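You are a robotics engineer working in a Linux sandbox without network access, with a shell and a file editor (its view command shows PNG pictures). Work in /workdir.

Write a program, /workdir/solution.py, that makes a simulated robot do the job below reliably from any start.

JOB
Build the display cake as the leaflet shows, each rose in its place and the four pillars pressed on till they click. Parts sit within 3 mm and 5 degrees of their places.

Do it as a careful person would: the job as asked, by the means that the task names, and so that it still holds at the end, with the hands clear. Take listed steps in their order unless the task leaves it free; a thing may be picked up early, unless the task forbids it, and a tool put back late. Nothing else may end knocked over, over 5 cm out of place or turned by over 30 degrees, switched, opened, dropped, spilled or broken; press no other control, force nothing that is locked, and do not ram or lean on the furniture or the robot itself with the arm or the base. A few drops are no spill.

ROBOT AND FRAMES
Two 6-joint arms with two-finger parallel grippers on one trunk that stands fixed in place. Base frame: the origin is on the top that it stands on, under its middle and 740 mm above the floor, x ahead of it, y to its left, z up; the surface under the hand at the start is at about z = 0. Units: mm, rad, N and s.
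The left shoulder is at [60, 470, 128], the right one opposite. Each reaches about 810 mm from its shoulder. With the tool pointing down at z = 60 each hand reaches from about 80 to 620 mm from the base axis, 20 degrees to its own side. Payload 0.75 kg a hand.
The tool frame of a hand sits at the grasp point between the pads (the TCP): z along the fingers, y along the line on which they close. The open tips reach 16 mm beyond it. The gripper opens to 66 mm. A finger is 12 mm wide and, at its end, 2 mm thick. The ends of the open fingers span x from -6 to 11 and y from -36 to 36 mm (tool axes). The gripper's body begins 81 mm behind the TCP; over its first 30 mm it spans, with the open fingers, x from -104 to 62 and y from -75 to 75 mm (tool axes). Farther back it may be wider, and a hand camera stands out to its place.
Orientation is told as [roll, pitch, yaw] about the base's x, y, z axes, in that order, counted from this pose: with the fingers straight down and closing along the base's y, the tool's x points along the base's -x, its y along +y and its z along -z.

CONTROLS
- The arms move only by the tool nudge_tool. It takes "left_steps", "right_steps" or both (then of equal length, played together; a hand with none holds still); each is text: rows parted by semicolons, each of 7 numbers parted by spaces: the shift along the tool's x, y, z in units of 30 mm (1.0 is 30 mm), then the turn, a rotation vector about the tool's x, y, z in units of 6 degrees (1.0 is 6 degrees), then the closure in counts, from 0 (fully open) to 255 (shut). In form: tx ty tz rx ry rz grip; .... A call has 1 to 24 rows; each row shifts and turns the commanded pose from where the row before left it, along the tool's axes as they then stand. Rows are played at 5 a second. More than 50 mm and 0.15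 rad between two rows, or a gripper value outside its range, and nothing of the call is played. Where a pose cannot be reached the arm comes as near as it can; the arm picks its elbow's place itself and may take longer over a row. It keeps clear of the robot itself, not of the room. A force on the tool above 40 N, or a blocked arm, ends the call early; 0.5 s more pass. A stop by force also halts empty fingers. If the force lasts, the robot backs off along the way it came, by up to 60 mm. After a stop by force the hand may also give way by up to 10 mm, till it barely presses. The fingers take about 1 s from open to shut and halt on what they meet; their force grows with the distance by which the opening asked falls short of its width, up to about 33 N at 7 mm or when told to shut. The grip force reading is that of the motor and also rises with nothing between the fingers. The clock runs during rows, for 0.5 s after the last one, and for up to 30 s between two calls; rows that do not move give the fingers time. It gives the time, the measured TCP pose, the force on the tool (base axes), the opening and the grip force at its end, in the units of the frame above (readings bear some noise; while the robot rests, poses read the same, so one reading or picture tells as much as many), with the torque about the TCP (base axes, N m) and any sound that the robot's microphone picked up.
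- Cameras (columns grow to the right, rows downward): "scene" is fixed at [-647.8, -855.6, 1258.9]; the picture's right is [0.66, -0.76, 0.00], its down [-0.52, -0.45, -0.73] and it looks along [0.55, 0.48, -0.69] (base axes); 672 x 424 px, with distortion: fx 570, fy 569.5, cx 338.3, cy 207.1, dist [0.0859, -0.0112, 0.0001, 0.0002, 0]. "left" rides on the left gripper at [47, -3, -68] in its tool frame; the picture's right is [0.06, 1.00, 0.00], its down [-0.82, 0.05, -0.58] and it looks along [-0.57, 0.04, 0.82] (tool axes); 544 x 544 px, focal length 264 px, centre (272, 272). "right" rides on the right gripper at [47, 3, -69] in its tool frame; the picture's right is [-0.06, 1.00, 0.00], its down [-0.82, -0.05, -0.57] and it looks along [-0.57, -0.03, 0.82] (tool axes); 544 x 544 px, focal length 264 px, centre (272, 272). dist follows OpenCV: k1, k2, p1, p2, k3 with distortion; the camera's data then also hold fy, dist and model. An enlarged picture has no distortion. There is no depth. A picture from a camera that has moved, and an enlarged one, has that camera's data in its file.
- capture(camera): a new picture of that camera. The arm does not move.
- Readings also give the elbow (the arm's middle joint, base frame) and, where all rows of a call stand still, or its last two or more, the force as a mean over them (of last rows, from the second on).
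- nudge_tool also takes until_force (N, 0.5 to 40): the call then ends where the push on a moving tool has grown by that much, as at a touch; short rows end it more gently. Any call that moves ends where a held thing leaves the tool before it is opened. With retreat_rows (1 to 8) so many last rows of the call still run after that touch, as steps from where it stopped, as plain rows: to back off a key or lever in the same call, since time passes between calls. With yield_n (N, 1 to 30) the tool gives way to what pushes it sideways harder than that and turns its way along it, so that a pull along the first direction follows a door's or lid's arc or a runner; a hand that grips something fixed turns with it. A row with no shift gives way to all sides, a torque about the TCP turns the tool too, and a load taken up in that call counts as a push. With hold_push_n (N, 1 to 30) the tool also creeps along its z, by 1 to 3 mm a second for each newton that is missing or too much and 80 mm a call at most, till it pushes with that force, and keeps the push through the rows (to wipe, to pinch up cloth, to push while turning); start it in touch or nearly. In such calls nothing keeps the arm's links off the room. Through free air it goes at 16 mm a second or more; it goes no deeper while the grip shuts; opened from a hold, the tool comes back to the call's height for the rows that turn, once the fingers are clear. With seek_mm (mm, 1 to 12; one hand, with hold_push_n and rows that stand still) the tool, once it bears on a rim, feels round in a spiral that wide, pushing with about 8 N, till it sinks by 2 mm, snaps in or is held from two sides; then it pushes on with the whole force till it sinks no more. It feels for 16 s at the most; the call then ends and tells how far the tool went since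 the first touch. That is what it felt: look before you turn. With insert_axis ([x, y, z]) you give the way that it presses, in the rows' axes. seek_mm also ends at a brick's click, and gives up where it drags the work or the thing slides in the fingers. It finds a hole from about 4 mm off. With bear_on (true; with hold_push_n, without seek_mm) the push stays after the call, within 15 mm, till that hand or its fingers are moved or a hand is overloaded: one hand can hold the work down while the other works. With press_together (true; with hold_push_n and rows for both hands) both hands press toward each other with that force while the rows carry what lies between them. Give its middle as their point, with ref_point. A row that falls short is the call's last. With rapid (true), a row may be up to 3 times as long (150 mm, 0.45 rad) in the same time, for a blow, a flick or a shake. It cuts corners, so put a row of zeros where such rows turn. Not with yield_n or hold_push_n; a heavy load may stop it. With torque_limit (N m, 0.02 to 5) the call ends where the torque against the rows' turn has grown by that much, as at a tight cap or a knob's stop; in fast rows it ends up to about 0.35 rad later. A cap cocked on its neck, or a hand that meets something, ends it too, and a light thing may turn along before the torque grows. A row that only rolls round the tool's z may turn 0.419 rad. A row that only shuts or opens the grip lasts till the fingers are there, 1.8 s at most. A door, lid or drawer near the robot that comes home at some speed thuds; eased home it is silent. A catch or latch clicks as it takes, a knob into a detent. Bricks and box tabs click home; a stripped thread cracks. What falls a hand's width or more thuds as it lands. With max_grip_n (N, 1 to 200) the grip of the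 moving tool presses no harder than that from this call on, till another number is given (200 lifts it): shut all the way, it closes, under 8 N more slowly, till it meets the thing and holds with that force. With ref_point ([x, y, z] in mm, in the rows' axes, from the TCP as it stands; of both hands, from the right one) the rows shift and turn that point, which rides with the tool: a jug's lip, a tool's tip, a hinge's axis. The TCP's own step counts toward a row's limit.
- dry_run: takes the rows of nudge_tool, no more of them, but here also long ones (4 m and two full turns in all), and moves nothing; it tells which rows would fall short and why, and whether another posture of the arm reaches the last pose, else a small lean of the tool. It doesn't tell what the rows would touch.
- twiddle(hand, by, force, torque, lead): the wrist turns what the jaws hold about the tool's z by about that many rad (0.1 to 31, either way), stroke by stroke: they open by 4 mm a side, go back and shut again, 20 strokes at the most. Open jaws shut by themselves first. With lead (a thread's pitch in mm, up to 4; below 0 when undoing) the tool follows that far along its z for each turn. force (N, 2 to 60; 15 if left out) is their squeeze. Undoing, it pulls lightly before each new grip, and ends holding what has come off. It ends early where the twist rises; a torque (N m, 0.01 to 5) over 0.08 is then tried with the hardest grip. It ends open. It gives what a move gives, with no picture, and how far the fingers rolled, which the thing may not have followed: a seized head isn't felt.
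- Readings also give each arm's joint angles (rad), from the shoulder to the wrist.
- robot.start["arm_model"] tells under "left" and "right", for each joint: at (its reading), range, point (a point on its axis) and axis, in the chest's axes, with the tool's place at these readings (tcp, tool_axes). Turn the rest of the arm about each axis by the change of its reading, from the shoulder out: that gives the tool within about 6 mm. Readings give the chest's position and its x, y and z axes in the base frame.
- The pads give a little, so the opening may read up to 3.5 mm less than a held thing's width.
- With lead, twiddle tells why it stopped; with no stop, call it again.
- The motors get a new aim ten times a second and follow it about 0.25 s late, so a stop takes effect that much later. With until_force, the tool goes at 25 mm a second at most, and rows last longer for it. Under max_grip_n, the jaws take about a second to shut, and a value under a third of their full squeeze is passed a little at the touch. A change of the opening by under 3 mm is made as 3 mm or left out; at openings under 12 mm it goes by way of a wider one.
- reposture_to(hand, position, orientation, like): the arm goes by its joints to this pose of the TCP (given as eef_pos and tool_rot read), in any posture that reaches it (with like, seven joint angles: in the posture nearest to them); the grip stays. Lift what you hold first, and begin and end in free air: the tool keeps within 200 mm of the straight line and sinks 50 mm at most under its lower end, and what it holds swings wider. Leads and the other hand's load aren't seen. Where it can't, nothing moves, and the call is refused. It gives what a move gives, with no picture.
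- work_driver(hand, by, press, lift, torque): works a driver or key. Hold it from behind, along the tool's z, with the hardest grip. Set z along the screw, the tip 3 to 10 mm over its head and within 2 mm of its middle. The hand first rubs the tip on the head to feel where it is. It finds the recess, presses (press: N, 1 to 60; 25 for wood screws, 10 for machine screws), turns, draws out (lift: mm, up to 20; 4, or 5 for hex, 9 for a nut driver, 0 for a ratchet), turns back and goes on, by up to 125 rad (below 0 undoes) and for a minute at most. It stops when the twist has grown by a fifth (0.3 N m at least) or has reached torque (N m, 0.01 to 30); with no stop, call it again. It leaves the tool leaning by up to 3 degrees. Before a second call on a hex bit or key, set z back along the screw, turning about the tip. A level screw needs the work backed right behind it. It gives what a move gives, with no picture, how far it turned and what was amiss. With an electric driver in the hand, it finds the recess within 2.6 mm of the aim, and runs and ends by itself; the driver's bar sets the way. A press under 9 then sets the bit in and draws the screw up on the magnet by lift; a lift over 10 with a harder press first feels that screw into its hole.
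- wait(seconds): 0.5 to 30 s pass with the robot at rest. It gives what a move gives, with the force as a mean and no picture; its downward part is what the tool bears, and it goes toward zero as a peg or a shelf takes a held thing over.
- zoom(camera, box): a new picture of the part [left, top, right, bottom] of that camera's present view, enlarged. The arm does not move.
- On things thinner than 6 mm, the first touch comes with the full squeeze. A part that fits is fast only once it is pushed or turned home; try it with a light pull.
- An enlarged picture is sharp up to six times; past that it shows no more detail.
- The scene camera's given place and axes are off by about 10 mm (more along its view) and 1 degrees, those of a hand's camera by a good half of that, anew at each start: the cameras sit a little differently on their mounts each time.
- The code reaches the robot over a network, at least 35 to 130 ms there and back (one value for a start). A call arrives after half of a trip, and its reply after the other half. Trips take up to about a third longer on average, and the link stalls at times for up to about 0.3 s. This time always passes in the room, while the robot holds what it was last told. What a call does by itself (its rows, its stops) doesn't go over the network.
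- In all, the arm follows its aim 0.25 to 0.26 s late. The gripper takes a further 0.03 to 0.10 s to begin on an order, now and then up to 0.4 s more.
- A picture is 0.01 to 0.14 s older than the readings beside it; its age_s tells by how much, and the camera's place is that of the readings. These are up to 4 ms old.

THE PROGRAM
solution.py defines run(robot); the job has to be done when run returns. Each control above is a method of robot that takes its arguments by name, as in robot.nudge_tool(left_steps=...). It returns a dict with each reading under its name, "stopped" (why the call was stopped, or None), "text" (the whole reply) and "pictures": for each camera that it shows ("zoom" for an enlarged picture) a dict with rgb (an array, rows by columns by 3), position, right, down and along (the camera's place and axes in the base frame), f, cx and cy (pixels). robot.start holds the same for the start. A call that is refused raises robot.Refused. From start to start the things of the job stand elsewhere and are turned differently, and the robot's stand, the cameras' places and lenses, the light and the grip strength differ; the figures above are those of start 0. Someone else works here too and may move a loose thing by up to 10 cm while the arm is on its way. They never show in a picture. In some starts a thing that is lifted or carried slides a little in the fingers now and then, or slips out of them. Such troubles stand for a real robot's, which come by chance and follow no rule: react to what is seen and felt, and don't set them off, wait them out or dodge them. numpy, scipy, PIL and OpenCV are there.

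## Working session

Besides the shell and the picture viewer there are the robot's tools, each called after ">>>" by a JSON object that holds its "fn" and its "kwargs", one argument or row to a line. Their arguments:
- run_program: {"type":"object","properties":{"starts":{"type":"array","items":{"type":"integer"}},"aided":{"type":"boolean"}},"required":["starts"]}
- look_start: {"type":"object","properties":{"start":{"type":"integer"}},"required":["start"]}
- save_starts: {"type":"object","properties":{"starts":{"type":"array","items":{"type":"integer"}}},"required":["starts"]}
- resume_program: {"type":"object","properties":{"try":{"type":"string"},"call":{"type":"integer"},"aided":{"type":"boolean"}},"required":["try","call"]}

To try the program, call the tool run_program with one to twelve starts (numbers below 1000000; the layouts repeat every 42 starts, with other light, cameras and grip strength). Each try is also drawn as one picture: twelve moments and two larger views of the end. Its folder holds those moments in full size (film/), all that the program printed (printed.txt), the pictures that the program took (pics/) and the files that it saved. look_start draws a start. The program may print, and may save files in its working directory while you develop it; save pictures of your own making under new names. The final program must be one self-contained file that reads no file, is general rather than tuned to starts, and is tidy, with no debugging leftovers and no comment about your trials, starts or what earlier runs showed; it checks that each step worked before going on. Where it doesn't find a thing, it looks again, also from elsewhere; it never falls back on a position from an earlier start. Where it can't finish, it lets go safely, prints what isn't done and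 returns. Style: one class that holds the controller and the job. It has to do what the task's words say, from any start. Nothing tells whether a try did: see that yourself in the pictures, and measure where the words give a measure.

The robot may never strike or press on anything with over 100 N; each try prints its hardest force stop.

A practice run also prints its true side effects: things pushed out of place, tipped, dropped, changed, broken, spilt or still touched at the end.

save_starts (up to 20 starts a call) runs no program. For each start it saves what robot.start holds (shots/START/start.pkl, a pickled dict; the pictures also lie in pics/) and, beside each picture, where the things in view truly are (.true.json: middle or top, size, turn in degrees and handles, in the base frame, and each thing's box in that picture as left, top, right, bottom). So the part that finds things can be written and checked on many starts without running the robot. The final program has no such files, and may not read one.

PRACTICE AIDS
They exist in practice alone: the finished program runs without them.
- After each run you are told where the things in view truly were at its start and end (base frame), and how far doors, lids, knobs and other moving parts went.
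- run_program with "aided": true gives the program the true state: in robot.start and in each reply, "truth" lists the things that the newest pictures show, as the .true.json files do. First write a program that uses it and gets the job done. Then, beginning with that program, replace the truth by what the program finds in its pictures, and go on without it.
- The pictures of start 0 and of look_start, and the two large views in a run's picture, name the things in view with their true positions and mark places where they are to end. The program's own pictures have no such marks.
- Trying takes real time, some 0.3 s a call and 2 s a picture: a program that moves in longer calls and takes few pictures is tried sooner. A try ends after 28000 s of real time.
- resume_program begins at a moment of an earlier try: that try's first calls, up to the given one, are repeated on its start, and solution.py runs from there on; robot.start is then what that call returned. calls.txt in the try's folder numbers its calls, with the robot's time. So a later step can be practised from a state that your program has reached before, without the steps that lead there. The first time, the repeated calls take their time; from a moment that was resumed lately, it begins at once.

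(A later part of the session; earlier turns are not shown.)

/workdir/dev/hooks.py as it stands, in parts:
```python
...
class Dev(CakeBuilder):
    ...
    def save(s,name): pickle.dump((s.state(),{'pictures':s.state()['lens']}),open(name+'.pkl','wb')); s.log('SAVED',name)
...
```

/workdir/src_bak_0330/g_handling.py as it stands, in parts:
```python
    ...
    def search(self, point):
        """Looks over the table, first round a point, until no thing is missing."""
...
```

```bash
cd /workdir && ls runs/043_start1067 runs/043_start1067/film && cat runs/043_start1065/printed.txt && head -5 runs/043_start1065/calls.txt
```

```text
runs/043_start1067:
calls.txt
film
film.png
pics
printed.txt
solution.py

runs/043_start1067/film:
00_0s.png
01_37s.png
02_92s.png
03_132s.png
04_238s.png
05_327s.png
06_509s.png
07_699s.png
08_861s.png
09_1006s.png
10_1239s.png
11_1412s.png
The left hand has lost the red rose.
The right hand has lost the pillar.
The cake is built.
1 1.0 s nudge_tool
2 1.9 s nudge_tool
3 4.7 s nudge_tool
4 7.6 s nudge_tool
5 8.9 s wait
```

View /workdir/runs/043_start1067/film.png

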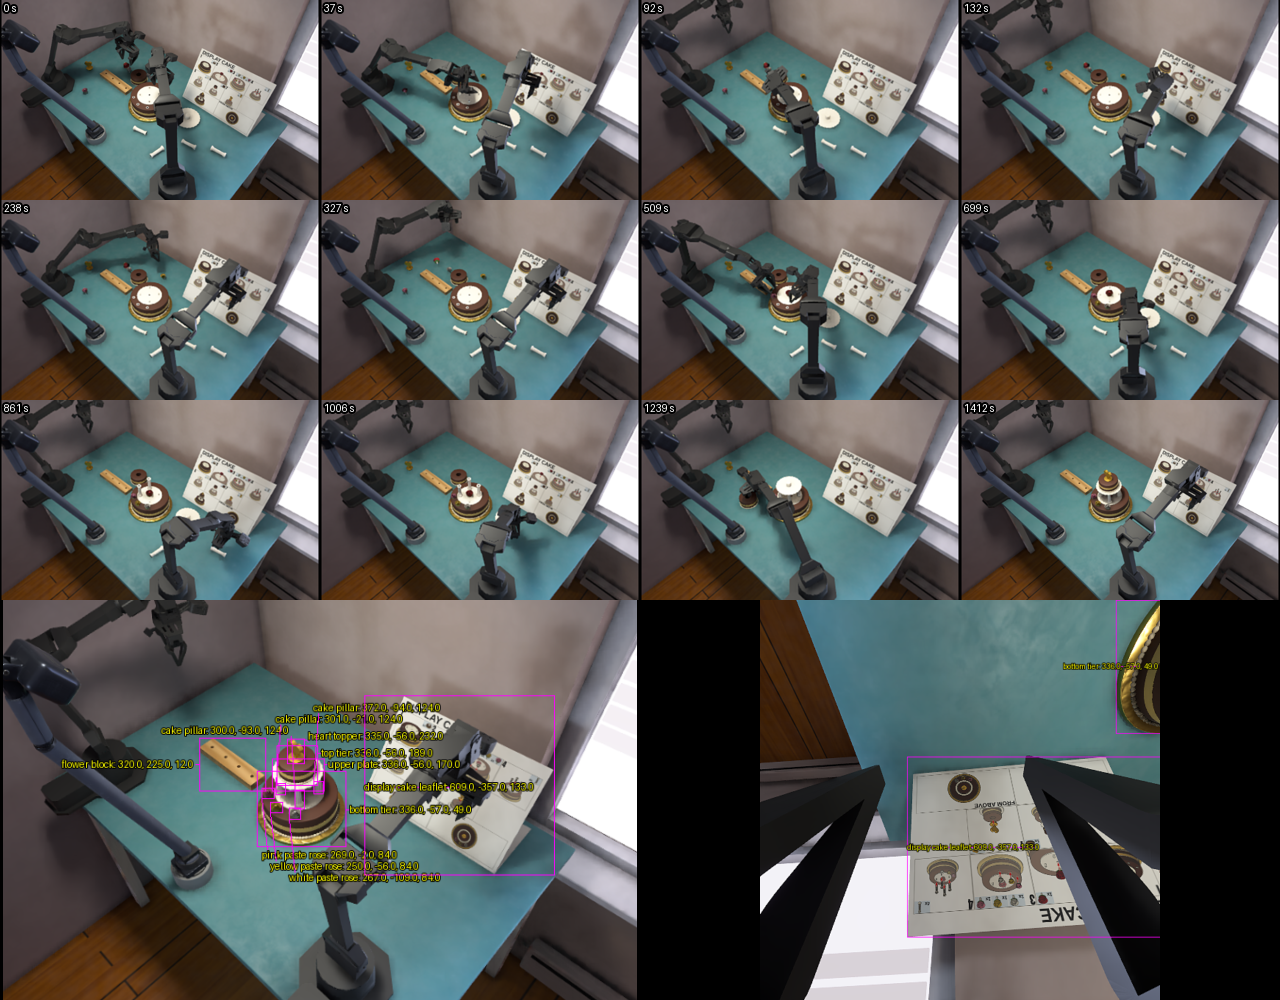

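View /workdir/runs/043_start1065/film.png

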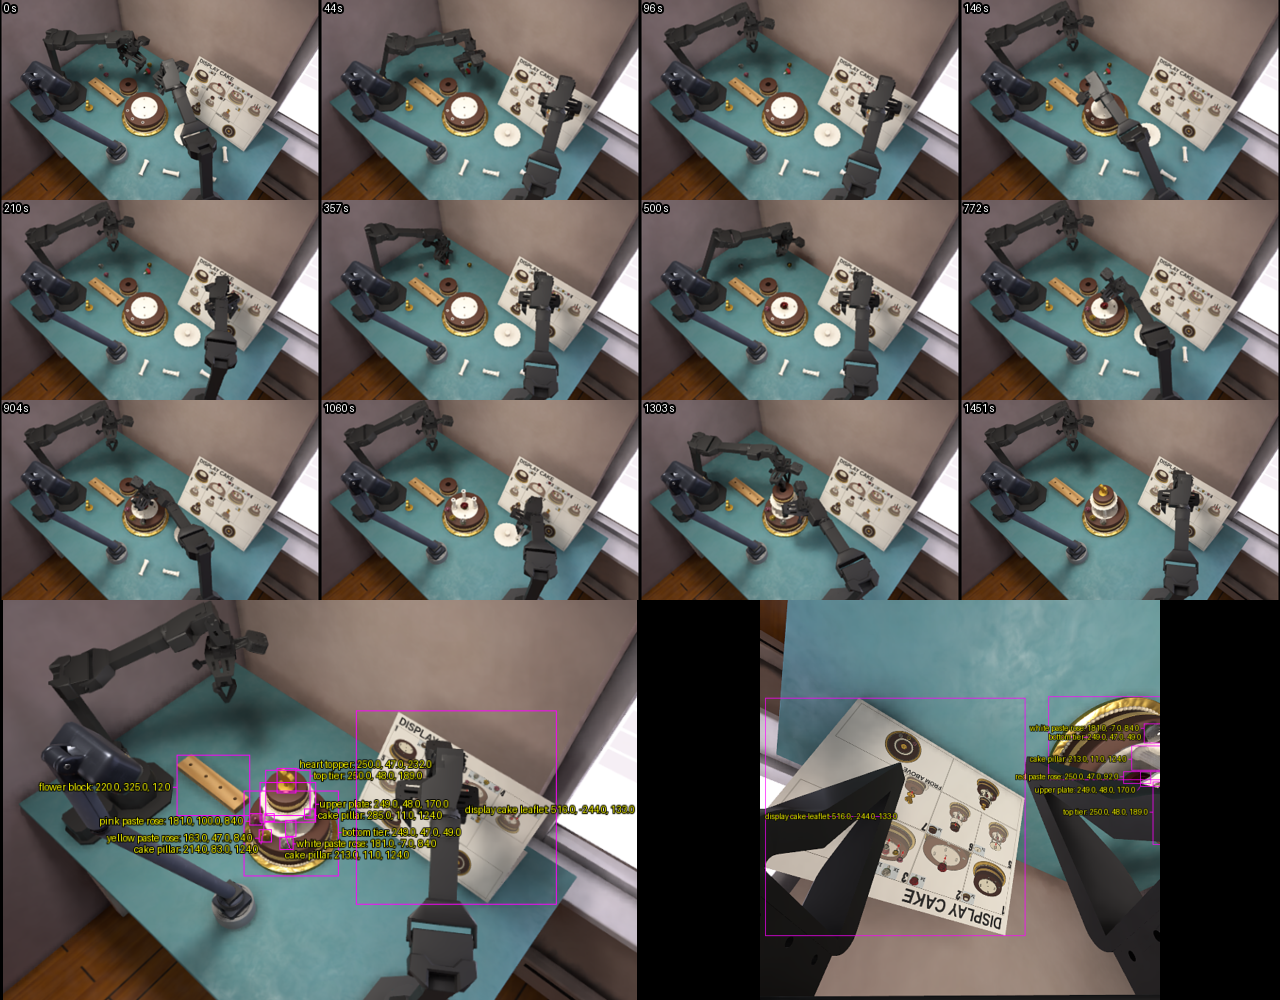

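```bash
cd /workdir && grep -n "^SOCKETS\|^PEGS" solution.py && python - <<'P'
import numpy as np, solution as s
R={
1056:((248,-54,-90),dict(red=(249,-54),pink=(180,-1),yellow=(161,-53),white=(180,-107),plate=(248,-54),tier=(249,-55),topper=(249,-55)),[(212,-90),(213,-18),(284,-90),(285,-18)],-90,91,(250,-50)),
1057:((322,-2,-88),dict(red=(323,-3),pink=(252,49),yellow=(236,-5),white=(257,-59),plate=(323,-3),tier=(323,-2),topper=(323,-3)),[(288,-40),(285,32),(360,-37)],2,-88,(323,-1)),
1058:((299,-54,-90),dict(red=(299,-54),pink=(231,0),yellow=(213,-53),white=(231,-108),plate=(299,-54),tier=(299,-53),topper=(299,-53)),[(335,-18),(263,-18),(263,-90),(335,-90)],0,-91,(300,-50)),
1059:((366,-66,-92),dict(red=(366,-65),pink=(299,-10),yellow=(280,-63),white=(296,-117),plate=(366,-65),tier=(366,-65),topper=(367,-66)),[(401,-103),(331,-28),(329,-100)],-2,-92,(368,-62)),
1061:((337,-55,-92),dict(red=(337,-55),pink=(270,1),yellow=(250,-51),white=(266,-105),plate=(336,-55),tier=(337,-55),topper=(337,-55)),[(371,-93),(299,-90),(302,-18)],-2,-92,None),
1062:((348,45,-90),dict(red=(348,45),pink=(281,99),yellow=(261,46),white=(280,-8),plate=(348,44),tier=(347,44),topper=(348,44)),[(313,81),(312,9)],-90,88,(350,50)),
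1063:((313,-66,-86),dict(red=(313,-65),pink=(241,-18),yellow=(227,-72),white=(249,-125),plate=(313,-66),tier=(312,-66),topper=(312,-66)),[(280,-104),(274,-33)],-85,-87,(314,-62)),
1064:((349,-51,-90),dict(red=(350,-51),pink=(281,4),yellow=(263,-50),white=(280,-103),plate=(349,-52),tier=(348,-52),topper=(347,-53)),[(314,-15),(313,-87),(385,-87)],-90,-94,(350,-50)),
1065:((249,47,-90),dict(red=(250,47),pink=(181,100),yellow=(163,47),white=(181,-7),plate=(249,48),tier=(250,48),topper=(250,47)),[(213,11),(214,83),(285,11),(286,83)],-90,-89,(250,50)),
1066:((348,-53,-90),dict(red=(349,-53),pink=(280,1),yellow=(261,-52),white=(280,-106),plate=(349,-53),tier=(348,-53),topper=(348,-53)),[(384,-89),(313,-17),(312,-89)],-90,-92,(350,-50)),
1067:((336,-57,-91),dict(pink=(269,-2),yellow=(250,-56),white=(267,-109),plate=(336,-56),tier=(336,-56),topper=(335,-56)),[(300,-93),(301,-21),(372,-94)],179,-91,(338,-53)),
1068:((349,-52,-91),dict(red=(349,-52),pink=(281,2),yellow=(261,-51),white=(280,-105),plate=(350,-52),tier=(349,-52),topper=(350,-52)),[(384,-88),(313,-16),(312,-88)],-91,-92,(350,-50)),
}
for k,((x,y,t),P,pil,pl,tp,st) in R.items():
    a=np.radians(t+90); M=np.array([[np.cos(a),np.sin(a)],[-np.sin(a),np.cos(a)]])
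    loc=lambda p:M@(np.array(p)-(x,y))
    want=dict(red=(0,0),plate=(0,0),tier=(0,0),topper=(0,0),pink=(-68.3,53.4),yellow=(-86.7,0),white=(-68.3,-53.4))
    e={n:round(float(np.hypot(*(loc(p)-want[n]))),1) for n,p in P.items()}
    pe=max(np.hypot(*(abs(loc(p))-36)) for p in pil)
    print(k,e,'pillars %.1f'%pe,'plate turn',(pl-t+45)%90-45,'topper turn',(tp-t+90)%180-90,'slid',st and round(float(np.hypot(x-st[0],y-st[1])),1))
P
for s in 1062 1063 1067 1064; do ls runs/043_start$s/pics/*.png | tail -3; done
```

```text
224:PEGS = [(x, y) for x in (36.0, -36.0) for y in (36.0, -36.0)]
225:SOCKETS = [(-SOCKET_RING * np.cos(a * DEG), SOCKET_RING * np.sin(a * DEG)) for a in (38, 0, -38)]
1056 {'red': 1.0, 'pink': 0.5, 'yellow': 1.0, 'white': 0.5, 'plate': 0.0, 'tier': 1.4, 'topper': 1.4} pillars 1.0 plate turn 0 topper turn 1 slid 4.5
1057 {'red': 1.4, 'pink': 0.1, 'yellow': 0.6, 'white': 1.9, 'plate': 1.4, 'tier': 1.0, 'topper': 1.4} pillars 1.1 plate turn 0 topper turn 0 slid 1.4
1058 {'red': 0.0, 'pink': 0.7, 'yellow': 1.2, 'white': 0.7, 'plate': 0.0, 'tier': 1.0, 'topper': 1.0} pillars 0.0 plate turn 0 topper turn -1 slid 4.1
1059 {'red': 1.0, 'pink': 0.7, 'yellow': 0.6, 'white': 0.1, 'plate': 1.0, 'tier': 1.0, 'topper': 1.0} pillars 0.8 plate turn 0 topper turn 0 slid 4.5
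1061 {'red': 0.0, 'pink': 0.7, 'yellow': 1.0, 'white': 1.3, 'plate': 1.0, 'tier': 0.0, 'topper': 0.0} pillars 1.1 plate turn 0 topper turn 0 slid None
1062 {'red': 0.0, 'pink': 1.4, 'yellow': 1.0, 'white': 0.5, 'plate': 1.0, 'tier': 1.4, 'topper': 1.0} pillars 1.0 plate turn 0 topper turn -2 slid 5.4
1063 {'red': 1.0, 'pink': 0.5, 'yellow': 0.5, 'white': 1.0, 'plate': 0.0, 'tier': 1.0, 'topper': 1.0} pillars 0.7 plate turn 1 topper turn -1 slid 4.1
1064 {'red': 1.0, 'pink': 1.6, 'yellow': 1.2, 'white': 1.6, 'plate': 1.0, 'tier': 1.4, 'topper': 2.8} pillars 1.0 plate turn 0 topper turn -4 slid 1.4
1065 {'red': 1.0, 'pink': 0.5, 'yellow': 0.7, 'white': 0.7, 'plate': 1.0, 'tier': 1.4, 'topper': 1.0} pillars 1.0 plate turn 0 topper turn 1 slid 3.2
1066 {'red': 1.0, 'pink': 0.7, 'yellow': 1.0, 'white': 0.5, 'plate': 1.0, 'tier': 0.0, 'topper': 0.0} pillars 1.0 plate turn 0 topper turn -2 slid 3.6
1067 {'pink': 0.5, 'yellow': 0.9, 'white': 0.3, 'plate': 1.0, 'tier': 1.0, 'topper': 1.4} pillars 0.9 plate turn 0 topper turn 0 slid 4.5
1068 {'red': 0.0, 'pink': 0.9, 'yellow': 1.4, 'white': 0.8, 'plate': 1.0, 'tier': 0.0, 'topper': 1.0} pillars 0.9 plate turn 0 topper turn -1 slid 2.2
runs/043_start1062/pics/986_zoom.png
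runs/043_start1062/pics/990_zoom.png
runs/043_start1062/pics/991_zoom.png
runs/043_start1063/pics/981_zoom.png
runs/043_start1063/pics/984_zoom.png
runs/043_start1063/pics/990_zoom.png
runs/043_start1067/pics/989_zoom.png
runs/043_start1067/pics/996_zoom.png
runs/043_start1067/pics/997_zoom.png
runs/043_start1064/pics/967_zoom.png
runs/043_start1064/pics/982_zoom.png
runs/043_start1064/pics/988_zoom.png
```

```bash
cd /workdir && python - <<'P'
import glob,re
from PIL import Image, ImageDraw
rows=[]
for s in (1062,1063,1064,1067):
    f=sorted(glob.glob(f'runs/043_start{s}/pics/*_zoom.png'),key=lambda p:int(re.search(r'/(\d+)_',p.split('pics')[1]).group(1)))
    rows.append([(s,p) for p in (f[-24],f[-16],f[-2],f[-1])])
W=Image.new('RGB',(4*330,4*330))
for i,r in enumerate(rows):
    for j,(s,p) in enumerate(r):
        im=Image.open(p).convert('RGB').resize((330,330)); ImageDraw.Draw(im).text((4,4),f'{s} {p.split("/")[-1]}',fill='yellow'); W.paste(im,(j*330,i*330))
W.save('v/end043.png')
P
grep -n "def sits" -A14 solution.py; grep -n "def fit_part" -A45 solution.py
```

```text
1865:    def sits(self, pose, place, kind, slack=1.0):
1866-        """Whether a part at this pose is in its place.
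1867-
1868-        A rose's petals tell its lean only roughly; its socket holds it upright once its middle is in place.
1869-        """
1870-        seat, period = self.cake.pose @ place, HANDLING[kind].period
1871-        off, way = inverse(seat) @ pose, middle_of(SHAPES[kind], pose) - middle_of(SHAPES[kind], seat)
1872-        turned = abs((heading(off) / DEG + period / 2) % period - period / 2) if period > 15 else 0
1873-        most = 8.0 if kind.endswith("rose") else 3.5 * slack
1874-        return length(way) < 2.2 * slack and max(tilt_of(off), turned) < most
1875-
1876-    # --- the job
1877-
1878-    def add(self, kind, place):
1879-        """Puts a part of a kind in its place (in the cake's frame); tells whether it sits there."""
1809:    def fit_part(self, hand, place):
1810-        """Fits the held part to a place (in the cake's frame); returns the hands that see it there, or None.
1811-
1812-        When it has missed its seat repeatedly, the aim is varied a little.
1813-        """
1814-        held, hands = self.held[hand], None
1815-        depth = HANDLING[held.kind].depth
1816-
1817-        def hover(height):
1818-            return shift(*aside, depth + height) @ self.cake.pose @ place @ inverse(held.pose)
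1819-
1820-        if not self.measure_in_hand(hand):
1821-            return None
1822-        for attempt in range(9):
1823-            aside = self.random.uniform(-1.5, 1.5, 2) * (attempt > 3)
1824-            place = self.handiest_turn(hand, place) if self.holds(hand) else None
1825-            if place is None:
1826-                break
1827-            if not hands or apart(self.tool(hand), hover(14), 120) > 40:
1828-                self.park(OTHER[hand])
1829-                is_over = any(self.holds(hand) and self.travel(hand, hover(height)) for height in (HOVER, HOVER / 2))
1830-                hands = self.watch(hand, place) if is_over else None
1831-            elif (self.settle(hand, hover(12), 2) and self.measure_held(hand, hands) < 6
1832-                  and self.settle(hand, hover(5), 1) and self.measure_held(hand, hands) < 2.5
1833-                  and self.settle(hand, hover(3), 0.6) and self.insert(hand, hands, place, aside)):
1834-                return hands
1835-            else:
1836-                self.settle(hand, shift(z=max(hover(14)[Z, 3] - self.tool(hand)[Z, 3], 0)) @ self.tool(hand), 3)
1837-        return None
1838-
1839-    def insert(self, hand, hands, place, aside):
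1840-        """Lowers the held part into its seat, presses a pillar home, and tells whether the part sits."""
1841-        held, clicks = self.held[hand], self.clicks
1842-        depth = HANDLING[held.kind].depth
1843-        reached = self.lower(hand, shift(*aside) @ self.cake.pose @ place, np.r_[depth - 1.5:1:-3, 0, 0])
1844-        is_in = reached < depth - 4 and self.holds(hand)
1845-        if held.kind == "pillar":
1846-            return self.clicks > clicks or (is_in and self.press(hand))
1847-        return (is_in and np.isfinite(self.measure_held(hand, hands))
1848-                and self.sits(self.tool(hand) @ held.pose, place, held.kind, 1.5))
1849-
1850-    def press(self, hand):
1851-        """Presses the held part straight down, harder and harder, until it clicks; then eases off."""
1852-        start, clicks = self.joints[hand] + self.trim[hand], self.clicks
1853-        foot = self.tool(hand) @ self.held[hand].pose
1854-        nearby = self.tool(hand, self.joints[hand] + np.eye(6) * 1e-3) @ self.held[hand].pose
```

View /workdir/v/end043.png

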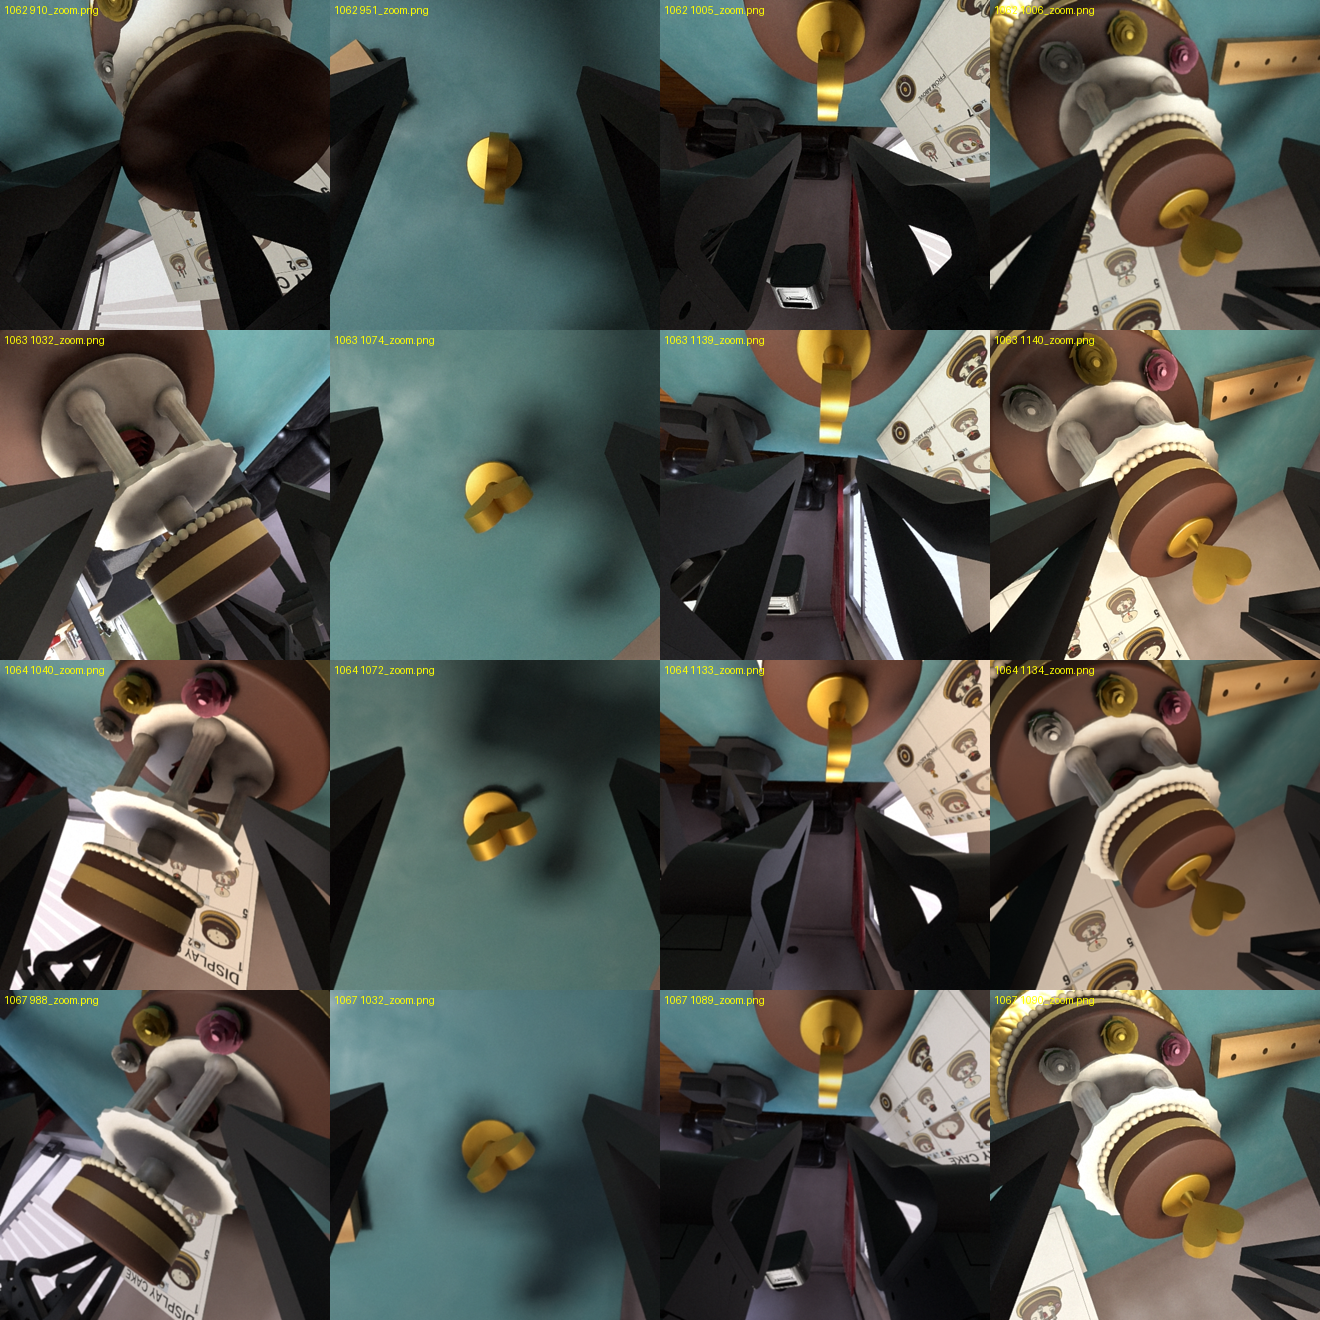

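```bash
cd /workdir && sed -n 1,135p src/b_shapes.py; grep -n "def lower" -A32 solution.py; grep -n "def let_go" -A32 solution.py
```

```text
# -------------------------------------------------------------------- shapes
# A shape is a list of convex pieces of one colour each. Its frame has the
# origin under its middle and z up, as the thing stands in the finished cake.


def piece(colour, points, is_round=False, slack=0.0):
    """A convex piece; slack is how far (mm) the real outline strays from it."""
    points = np.asarray(points, float)
    low, high = points.min(0), points.max(0)
    return Record(colour=colour, points=points, middle=(low + high) / 2, half=(high - low) / 2,
                  is_round=is_round, slack=slack)


def lathe(colour, profile, at=(0.0, 0.0), slack=0.0):
    """A round piece from its profile of (radius, height) pairs."""
    angle = np.arange(64) * 2 * np.pi / 64
    rings = [np.stack([at[0] + r * np.cos(angle), at[1] + r * np.sin(angle), z + 0 * angle], 1) for r, z in profile]
    return piece(colour, np.vstack(rings), True, slack)


def box(colour, xs, ys, zs):
    return piece(colour, list(itertools.product(xs, ys, zs)))


def rose_shape(colour, size):
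    """A rose: stem, calyx and head, the last two scaled to its size."""
    def scaled(profile):
        return [(r * size, STEM + z * size) for r, z in profile]
    return [lathe("white", [(2.2, 0), (4.0, 3.1), (4.0, STEM)]),
            lathe("green", scaled([(10.8, 0), (16, 3.25)]), slack=0.1),
            lathe(colour, scaled([(12.9, 3.25), (20.7, 19.7), (14, 24.7), (5, 27)]), slack=1.3)]


def rose_crown(rose):
    """A rose of which only the top of the head, from its widest ring on, is looked for."""
    head = rose[-1]
    radii, heights = length(head.points[:, :2]), head.points[:, Z]
    widest = heights[radii.argmax()]
    return [piece("none", np.vstack([rose[1].points, head.points[heights <= widest]])),
            piece(head.colour, head.points[heights >= widest], True, head.slack)]


def heart_half(side):
    lobe = [(11.1 + 11.25 * np.cos(a), 50.4 + 11.25 * np.sin(a)) for a in np.arange(-50, 161, 15) * DEG]
    return piece("gold", [(x, side * y, z) for y, z in [(0, 22.5), (0, 50), *lobe] for x in (-6, 6)], slack=0.2)


def finger_shape(opening):
    """The two fingers, in the tool frame."""
    sections = ((17, 6.5, 0, 2), (-60, 30, 7, 26), (-76, 30, 8, 28))
    return [piece("none", [(x, side * (opening / 2 + out), z) for z, half, *outs in sections
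                           for x in (-half, half) for out in outs]) for side in (-1, 1)]


STEM, BLOCK_TOP = 16.0, 24.0
TIER_TOP, PLATE_TOP, PLATE_RADIUS, SOCKET_RING = 82.0, 86.0, 67.95, 87.0
PILLAR_HEIGHT, PIN, UPPER_PLATE, TOP_TIER, PLUG = 75.0, 8.0, 4.0, 48.0, 11.0
PEGS = [(x, y) for x in (36.0, -36.0) for y in (36.0, -36.0)]
SOCKETS = [(-SOCKET_RING * np.cos(a * DEG), SOCKET_RING * np.sin(a * DEG)) for a in (38, 0, -38)]
SMALL_ROSES = ("pink rose", "yellow rose", "white rose")

SHAPES = {
    "bottom tier": [lathe("board", [(124.75, 11.1)], slack=0.4),
                    lathe("none", [(114, 12), (114, 23)]),
                    lathe("brown", [(105.05, 23), (105.05, 78.7), (104.6, 80.3), (103.5, 81.4), (101.9, 81.8)]),
                    lathe("white", [(PLATE_RADIUS, PLATE_TOP)]),
                    lathe("hole", [(4.45, PLATE_TOP + 0.01)])]
    + [lathe("white", [(7.6, TIER_TOP + 0.75)], at) for at in SOCKETS]
    + [lathe("pearl", [(3.95, PLATE_TOP), (3.95, 96), (2.9, 98)], at, slack=0.1) for at in PEGS],
    "red rose": rose_shape("red", 1.0),
    **{kind: rose_shape(kind.split()[0], 0.75) for kind in SMALL_ROSES},
    "pillar": [lathe("white", [(12.5, 0), (12.5, 5), (9, 10.9)]),
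               lathe("white", [(9, 10.9), (7.5, 63.8)], slack=0.1),
               lathe("white", [(7.5, 63.8), (11, 69.8), (11, PILLAR_HEIGHT)])],
    "upper plate": [lathe("ivory", [(66.8, PIN), (66.8, PIN + UPPER_PLATE)], slack=0.8),
                    lathe("pearl", [(14.25, PIN + UPPER_PLATE), (14.25, 32), (13, 34)], slack=0.1)]
    + [lathe("ivory", [(2.5, 0), (4, 2), (4, PIN)], at) for at in PEGS],
    "top tier": [lathe("pearl", [(50.6, 0), (52.7, 0.9), (53.6, 3), (52.7, 5.1), (50.6, 6)], slack=0.5),
                 lathe("brown", [(50, 6), (50, 18.2)], slack=0.2),
                 lathe("gold", [(50.4, 18.2), (50.4, 30.3)]),
                 lathe("brown", [(50, 30.3), (50, 44.3), (48.9, 46.9), (46.3, TOP_TIER)]),
                 lathe("hole", [(15, TOP_TIER + 0.01)], slack=0.5)],
    "topper": [lathe("gold", [(13.3, 0), (14.6, 2), (14.6, PLUG)]),
               lathe("gold", [(20.9, PLUG), (20.9, 13.7), (19.9, 14.7)]),
               lathe("gold", [(5.5, 14.7), (3.5, 26)]), heart_half(1), heart_half(-1)],
    "block": [box("wood", (-28, 28), (-120, 120), (0, BLOCK_TOP))],
    "leaflet": [box("white", (0, 1), (-210, 210), (4, 297)),
                piece("none", [(x, y, z) for x, z in ((1, 4), (1, 297), (240, 122)) for y in (-212, 212)])],
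}

LEAFLET_LEAN = 27 * DEG
# The level tops on which a part may come to lie: their heights over each thing's origin, and their radii.
TOPS = {"bottom tier": (TIER_TOP + 2, 110), "upper plate": (PIN + UPPER_PLATE, 70), "top tier": (TOP_TIER, 50),
        "block": (BLOCK_TOP, 120)}

# The loose things: how many there are, their main colour, the tilts (degrees)
# at which they can rest, the usual one first, and the turn about their axis after which they look alike.
LOOSE = {
    "block": Record(count=1, colour="wood", tilts=(0,), period=180),
    "upper plate": Record(count=1, colour="white", tilts=(0, 45), period=0),
    "top tier": Record(count=1, colour="brown", tilts=(0,), period=0),
    "topper": Record(count=1, colour="gold", tilts=(0, 108), period=180),
    "pillar": Record(count=4, colour="white", tilts=(91, 0, 180), period=0),
    "red rose": Record(count=1, colour="red", tilts=(90, 180, 138, 55, 0), period=0),
    **{kind: Record(count=1, colour=kind.split()[0], tilts=(0, 55, 90, 138, 180), period=0) for kind in SMALL_ROSES},
}
# The least and the most x and y of the room in front of the trunk in which the hands work.
WORK_AREA = np.array([(-50.0, -560.0), (600.0, 560.0)])
# The trunk and the arms' bases, and the room that is kept clear until the table has been seen.
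FIXTURES = [lathe("none", [(48, 0), (48, 800)])] + [lathe("none", [(radius, 0), (radius, height)], SHOULDER[hand][:2])
                                                    for hand in HANDS for radius, height in ((111, 36), (80, 160))]
UNKNOWN_TABLE = [box("none", (-100, 700), (-700, 700), (0, 125))]
UNKNOWN_LEAFLET = [box("none", (0, 200), (-700, 700), (0, 310))]


def depth_outside(solid, points):
    """Distance of points (in the shape's frame) from a piece's bounding box or cylinder."""
    offset = abs(points - solid.middle)
    over = offset - solid.half
    if solid.is_round:
        over = np.stack([length(offset[..., :2]) - solid.half[X], over[..., Z]], -1)
    return length(np.maximum(over, 0)) + np.minimum(over.max(-1), 0)


def shape_balls(shape):
    """Small balls on a shape's corners, to check it for collisions while it is carried."""
    points = np.vstack([p.points[::4 if p.half[X] > 30 else 8 if p.is_round else 1] for p in shape])
    return np.c_[points, np.zeros(len(points))]


def corners(shape):
    return np.vstack([p.points for p in shape])


def middle_of(shape, pose):
1661:    def lower(self, hand, goal, heights):
1662-        """Lowers the held part through these heights over a pose until it bears; returns the height reached."""
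1663-        held, trim = self.held[hand], self.trim[hand]
1664-        for height in heights:
1665-            is_free = self.steer(hand, shift(z=height) @ goal @ inverse(held.pose))
1666-            reached = (self.tool(hand) @ held.pose - goal)[Z, 3]
1667-            bears = reached - height > (1.5 if self.force[hand][Z] > 7 else 6)
1668-            if bears or not (is_free and self.holds(hand)):
1669-                break
1670-        if is_free:
1671-            self.trim[hand] = trim
1672-        return reached
1673-
1674-    def put_down(self, hand, pose):
1675-        """Lays the held part on the table at a pose, if it can be brought there as it now sits in the fingers."""
1676-        held = self.held[hand]
1677-        self.measure_in_hand(hand)
1678-        if not (self.holds(hand) and self.travel(hand, shift(z=LIFT) @ pose @ inverse(held.pose))):
1679-            return
1680-        self.measure_in_hand(hand)
1681-        tool = pose @ inverse(held.pose)
1682-        costs = self.strain(hand, between(self.tool(hand), tool, 6), -3, opening=held.family.opening)
1683-        if (self.holds(hand) and np.isfinite(costs).all()
1684-                and all(self.settle(hand, shift(z=height) @ tool, 1.5) for height in (20, 7))):
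1685-            self.lower(hand, pose, (3, 1, 0))
1686-            self.last_point = self.let_go(hand).pose[:3, 3]
1687-
1688-    def give_up(self, hand):
1689-        """Frees a hand: a part that it still holds is laid on a free place of the table."""
1690-        for _ in range(6):
1691-            if not (self.held[hand] and self.holds(hand)):
1692-                break
1693-            self.park(OTHER[hand])
1651:    def let_go(self, hand):
1652-        """Opens the fingers and lifts them clear; returns the part where it then should be."""
1653-        held, tool = self.held[hand], self.tool(hand)
1654-        self.held[hand] = None
1655-        self.grip(hand, held.family.opening)
1656-        self.steer(hand, shift(z=LIFT) @ tool)
1657-        item = thing(held.kind, tool @ held.pose)
1658-        self.things.append(item)
1659-        return item
1660-
1661-    def lower(self, hand, goal, heights):
1662-        """Lowers the held part through these heights over a pose until it bears; returns the height reached."""
1663-        held, trim = self.held[hand], self.trim[hand]
1664-        for height in heights:
1665-            is_free = self.steer(hand, shift(z=height) @ goal @ inverse(held.pose))
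1666-            reached = (self.tool(hand) @ held.pose - goal)[Z, 3]
1667-            bears = reached - height > (1.5 if self.force[hand][Z] > 7 else 6)
1668-            if bears or not (is_free and self.holds(hand)):
1669-                break
1670-        if is_free:
1671-            self.trim[hand] = trim
1672-        return reached
1673-
1674-    def put_down(self, hand, pose):
1675-        """Lays the held part on the table at a pose, if it can be brought there as it now sits in the fingers."""
1676-        held = self.held[hand]
1677-        self.measure_in_hand(hand)
1678-        if not (self.holds(hand) and self.travel(hand, shift(z=LIFT) @ pose @ inverse(held.pose))):
1679-            return
1680-        self.measure_in_hand(hand)
1681-        tool = pose @ inverse(held.pose)
1682-        costs = self.strain(hand, between(self.tool(hand), tool, 6), -3, opening=held.family.opening)
1683-        if (self.holds(hand) and np.isfinite(costs).all()
```

```bash
cd /workdir && cat dev/ev.sh; cat dev/mk.sh; ls dev; grep -h -i "topper\|top tier\|upper plate" runs/041_start1040/printed.txt | tail -50
```

```text
#!/bin/bash
for d in "$@"; do echo "## $d $(grep -c 'insert False' $d/log.txt) failed inserts, $(grep -c '> put_down' $d/log.txt) put downs, $(grep 'real time' $d/log.txt | awk '{print int($6)" real",int($8)" cpu"}')"; grep -E "INJECT|follow_cake|misfit|GIVE|lost|NOTE|travel failed|not permitted|cake not seen|spot_near|plan None|inspect None|pick \(False|watch None|push_clear|drag_near|press False|in hand False|Error|add .* False" $d/log.txt | grep -v "heard: snap'\]" | cut -c1-${W:-150}; done
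#!/bin/bash
cd /workdir; cat src/[a-h]_*.py dev/hooks.py dev/$1.py > solution.py; python -m py_compile solution.py
bad.pkl
cases.pkl
e1.py
e2.py
e3.py
e4.py
e5.py
e6.py
e7.py
e8.py
ed.py
ev.sh
fake.py
final.sh
hooks.py
lib0.py
mk.sh
off.py
sheet.py
t1.py
t10.py
t11.py
t12.py
t13.py
t14.py
t15.py
t16.py
t17.py
t18.py
t19.py
t2.py
t20.py
t21.py
t22.py
t23.py
t24.py
t25.py
t26.py
t27.py
t28.py
t29.py
t3.py
t30.py
t31.py
t32.py
t33.py
t34.py
t35.py
t36.py
t37.py
t38.py
t4.py
t40.py
t41.py
t42.py
t43.py
t44.py
t45.py
t46.py
t47.py
t48.py
t49.py
t5.py
t50.py
t51.py
t52.py
t53.py
t54.py
t55.py
t56.py
t6.py
t60.py
t61.py
t62.py
t63.py
t64.py
t65.py
t66.py
t67.py
t68.py
t69.py
t7.py
t70.py
t71.py
t72.py
t73.py
t74.py
t75.py
t76.py
t77.py
t78.py
t79.py
t8.py
t80.py
t81.py
t82.py
t83.py
t9.py
t90.py
t91.py
t92.py
t93.py
t94.py
t95.py
t96.py
t97.py
tr.py
vis0.py
x1.py
x10.py
x11.py
x12.py
x13.py
x14.py
x2.py
x3.py
x4.py
x5.py
x6.py
x7.py
x8.py
x9.py
```

```bash
cd /workdir && cmp solution.py runs/043_start1068/solution.py && echo same; grep -n "^class \|^import\|^from\|^def run" solution.py; sed -n 1,22p solution.py; tail -8 solution.py
```

```text
same
7:import itertools
8:from types import SimpleNamespace as Record
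10:import cv2
11:import numpy as np
12:from scipy import ndimage
13:from scipy.optimize import least_squares
14:from scipy.sparse.csgraph import dijkstra
15:from scipy.spatial.distance import cdist
16:from scipy.spatial.transform import Rotation
847:class CakeBuilder:
1960:def run(robot):
"""Builds the display cake with two arms, guided by the two hand cameras.

The arms are first calibrated on the bottom tier. Every part is then found by
fitting its outline to pictures, picked up, measured again in the hand, put in
its place and checked there. Lengths are in mm and poses are 4x4 matrices.
"""
import itertools
from types import SimpleNamespace as Record

import cv2
import numpy as np
from scipy import ndimage
from scipy.optimize import least_squares
from scipy.sparse.csgraph import dijkstra
from scipy.spatial.distance import cdist
from scipy.spatial.transform import Rotation

# ------------------------------------------------------------------ geometry

X, Y, Z = 0, 1, 2
DEG = np.pi / 180
DOWN = np.diag([-1.0, 1.0, -1.0, 1.0])
            self.park(hand)
        fitted = [item.kind for item in self.built]
        left = ", ".join(kind for kind in HANDLING if fitted.count(kind) < LOOSE[kind].count)
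        print(f"Not done, since {trouble}. Still to be fitted: {left}." if trouble else "The cake is built.")


def run(robot):
    CakeBuilder(robot).run()
```

View /workdir/runs/043_start1061/film.png

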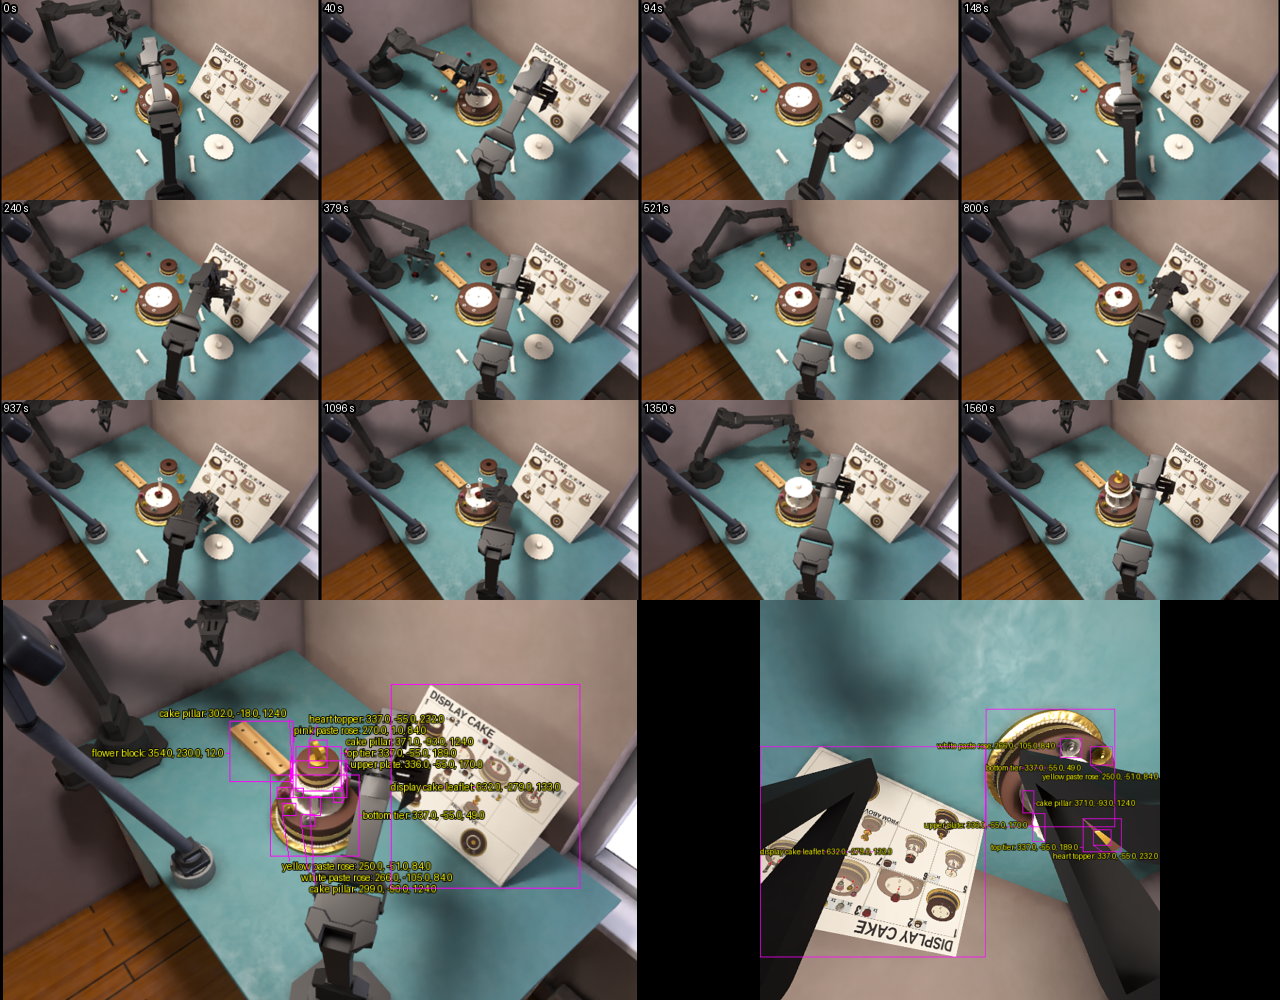

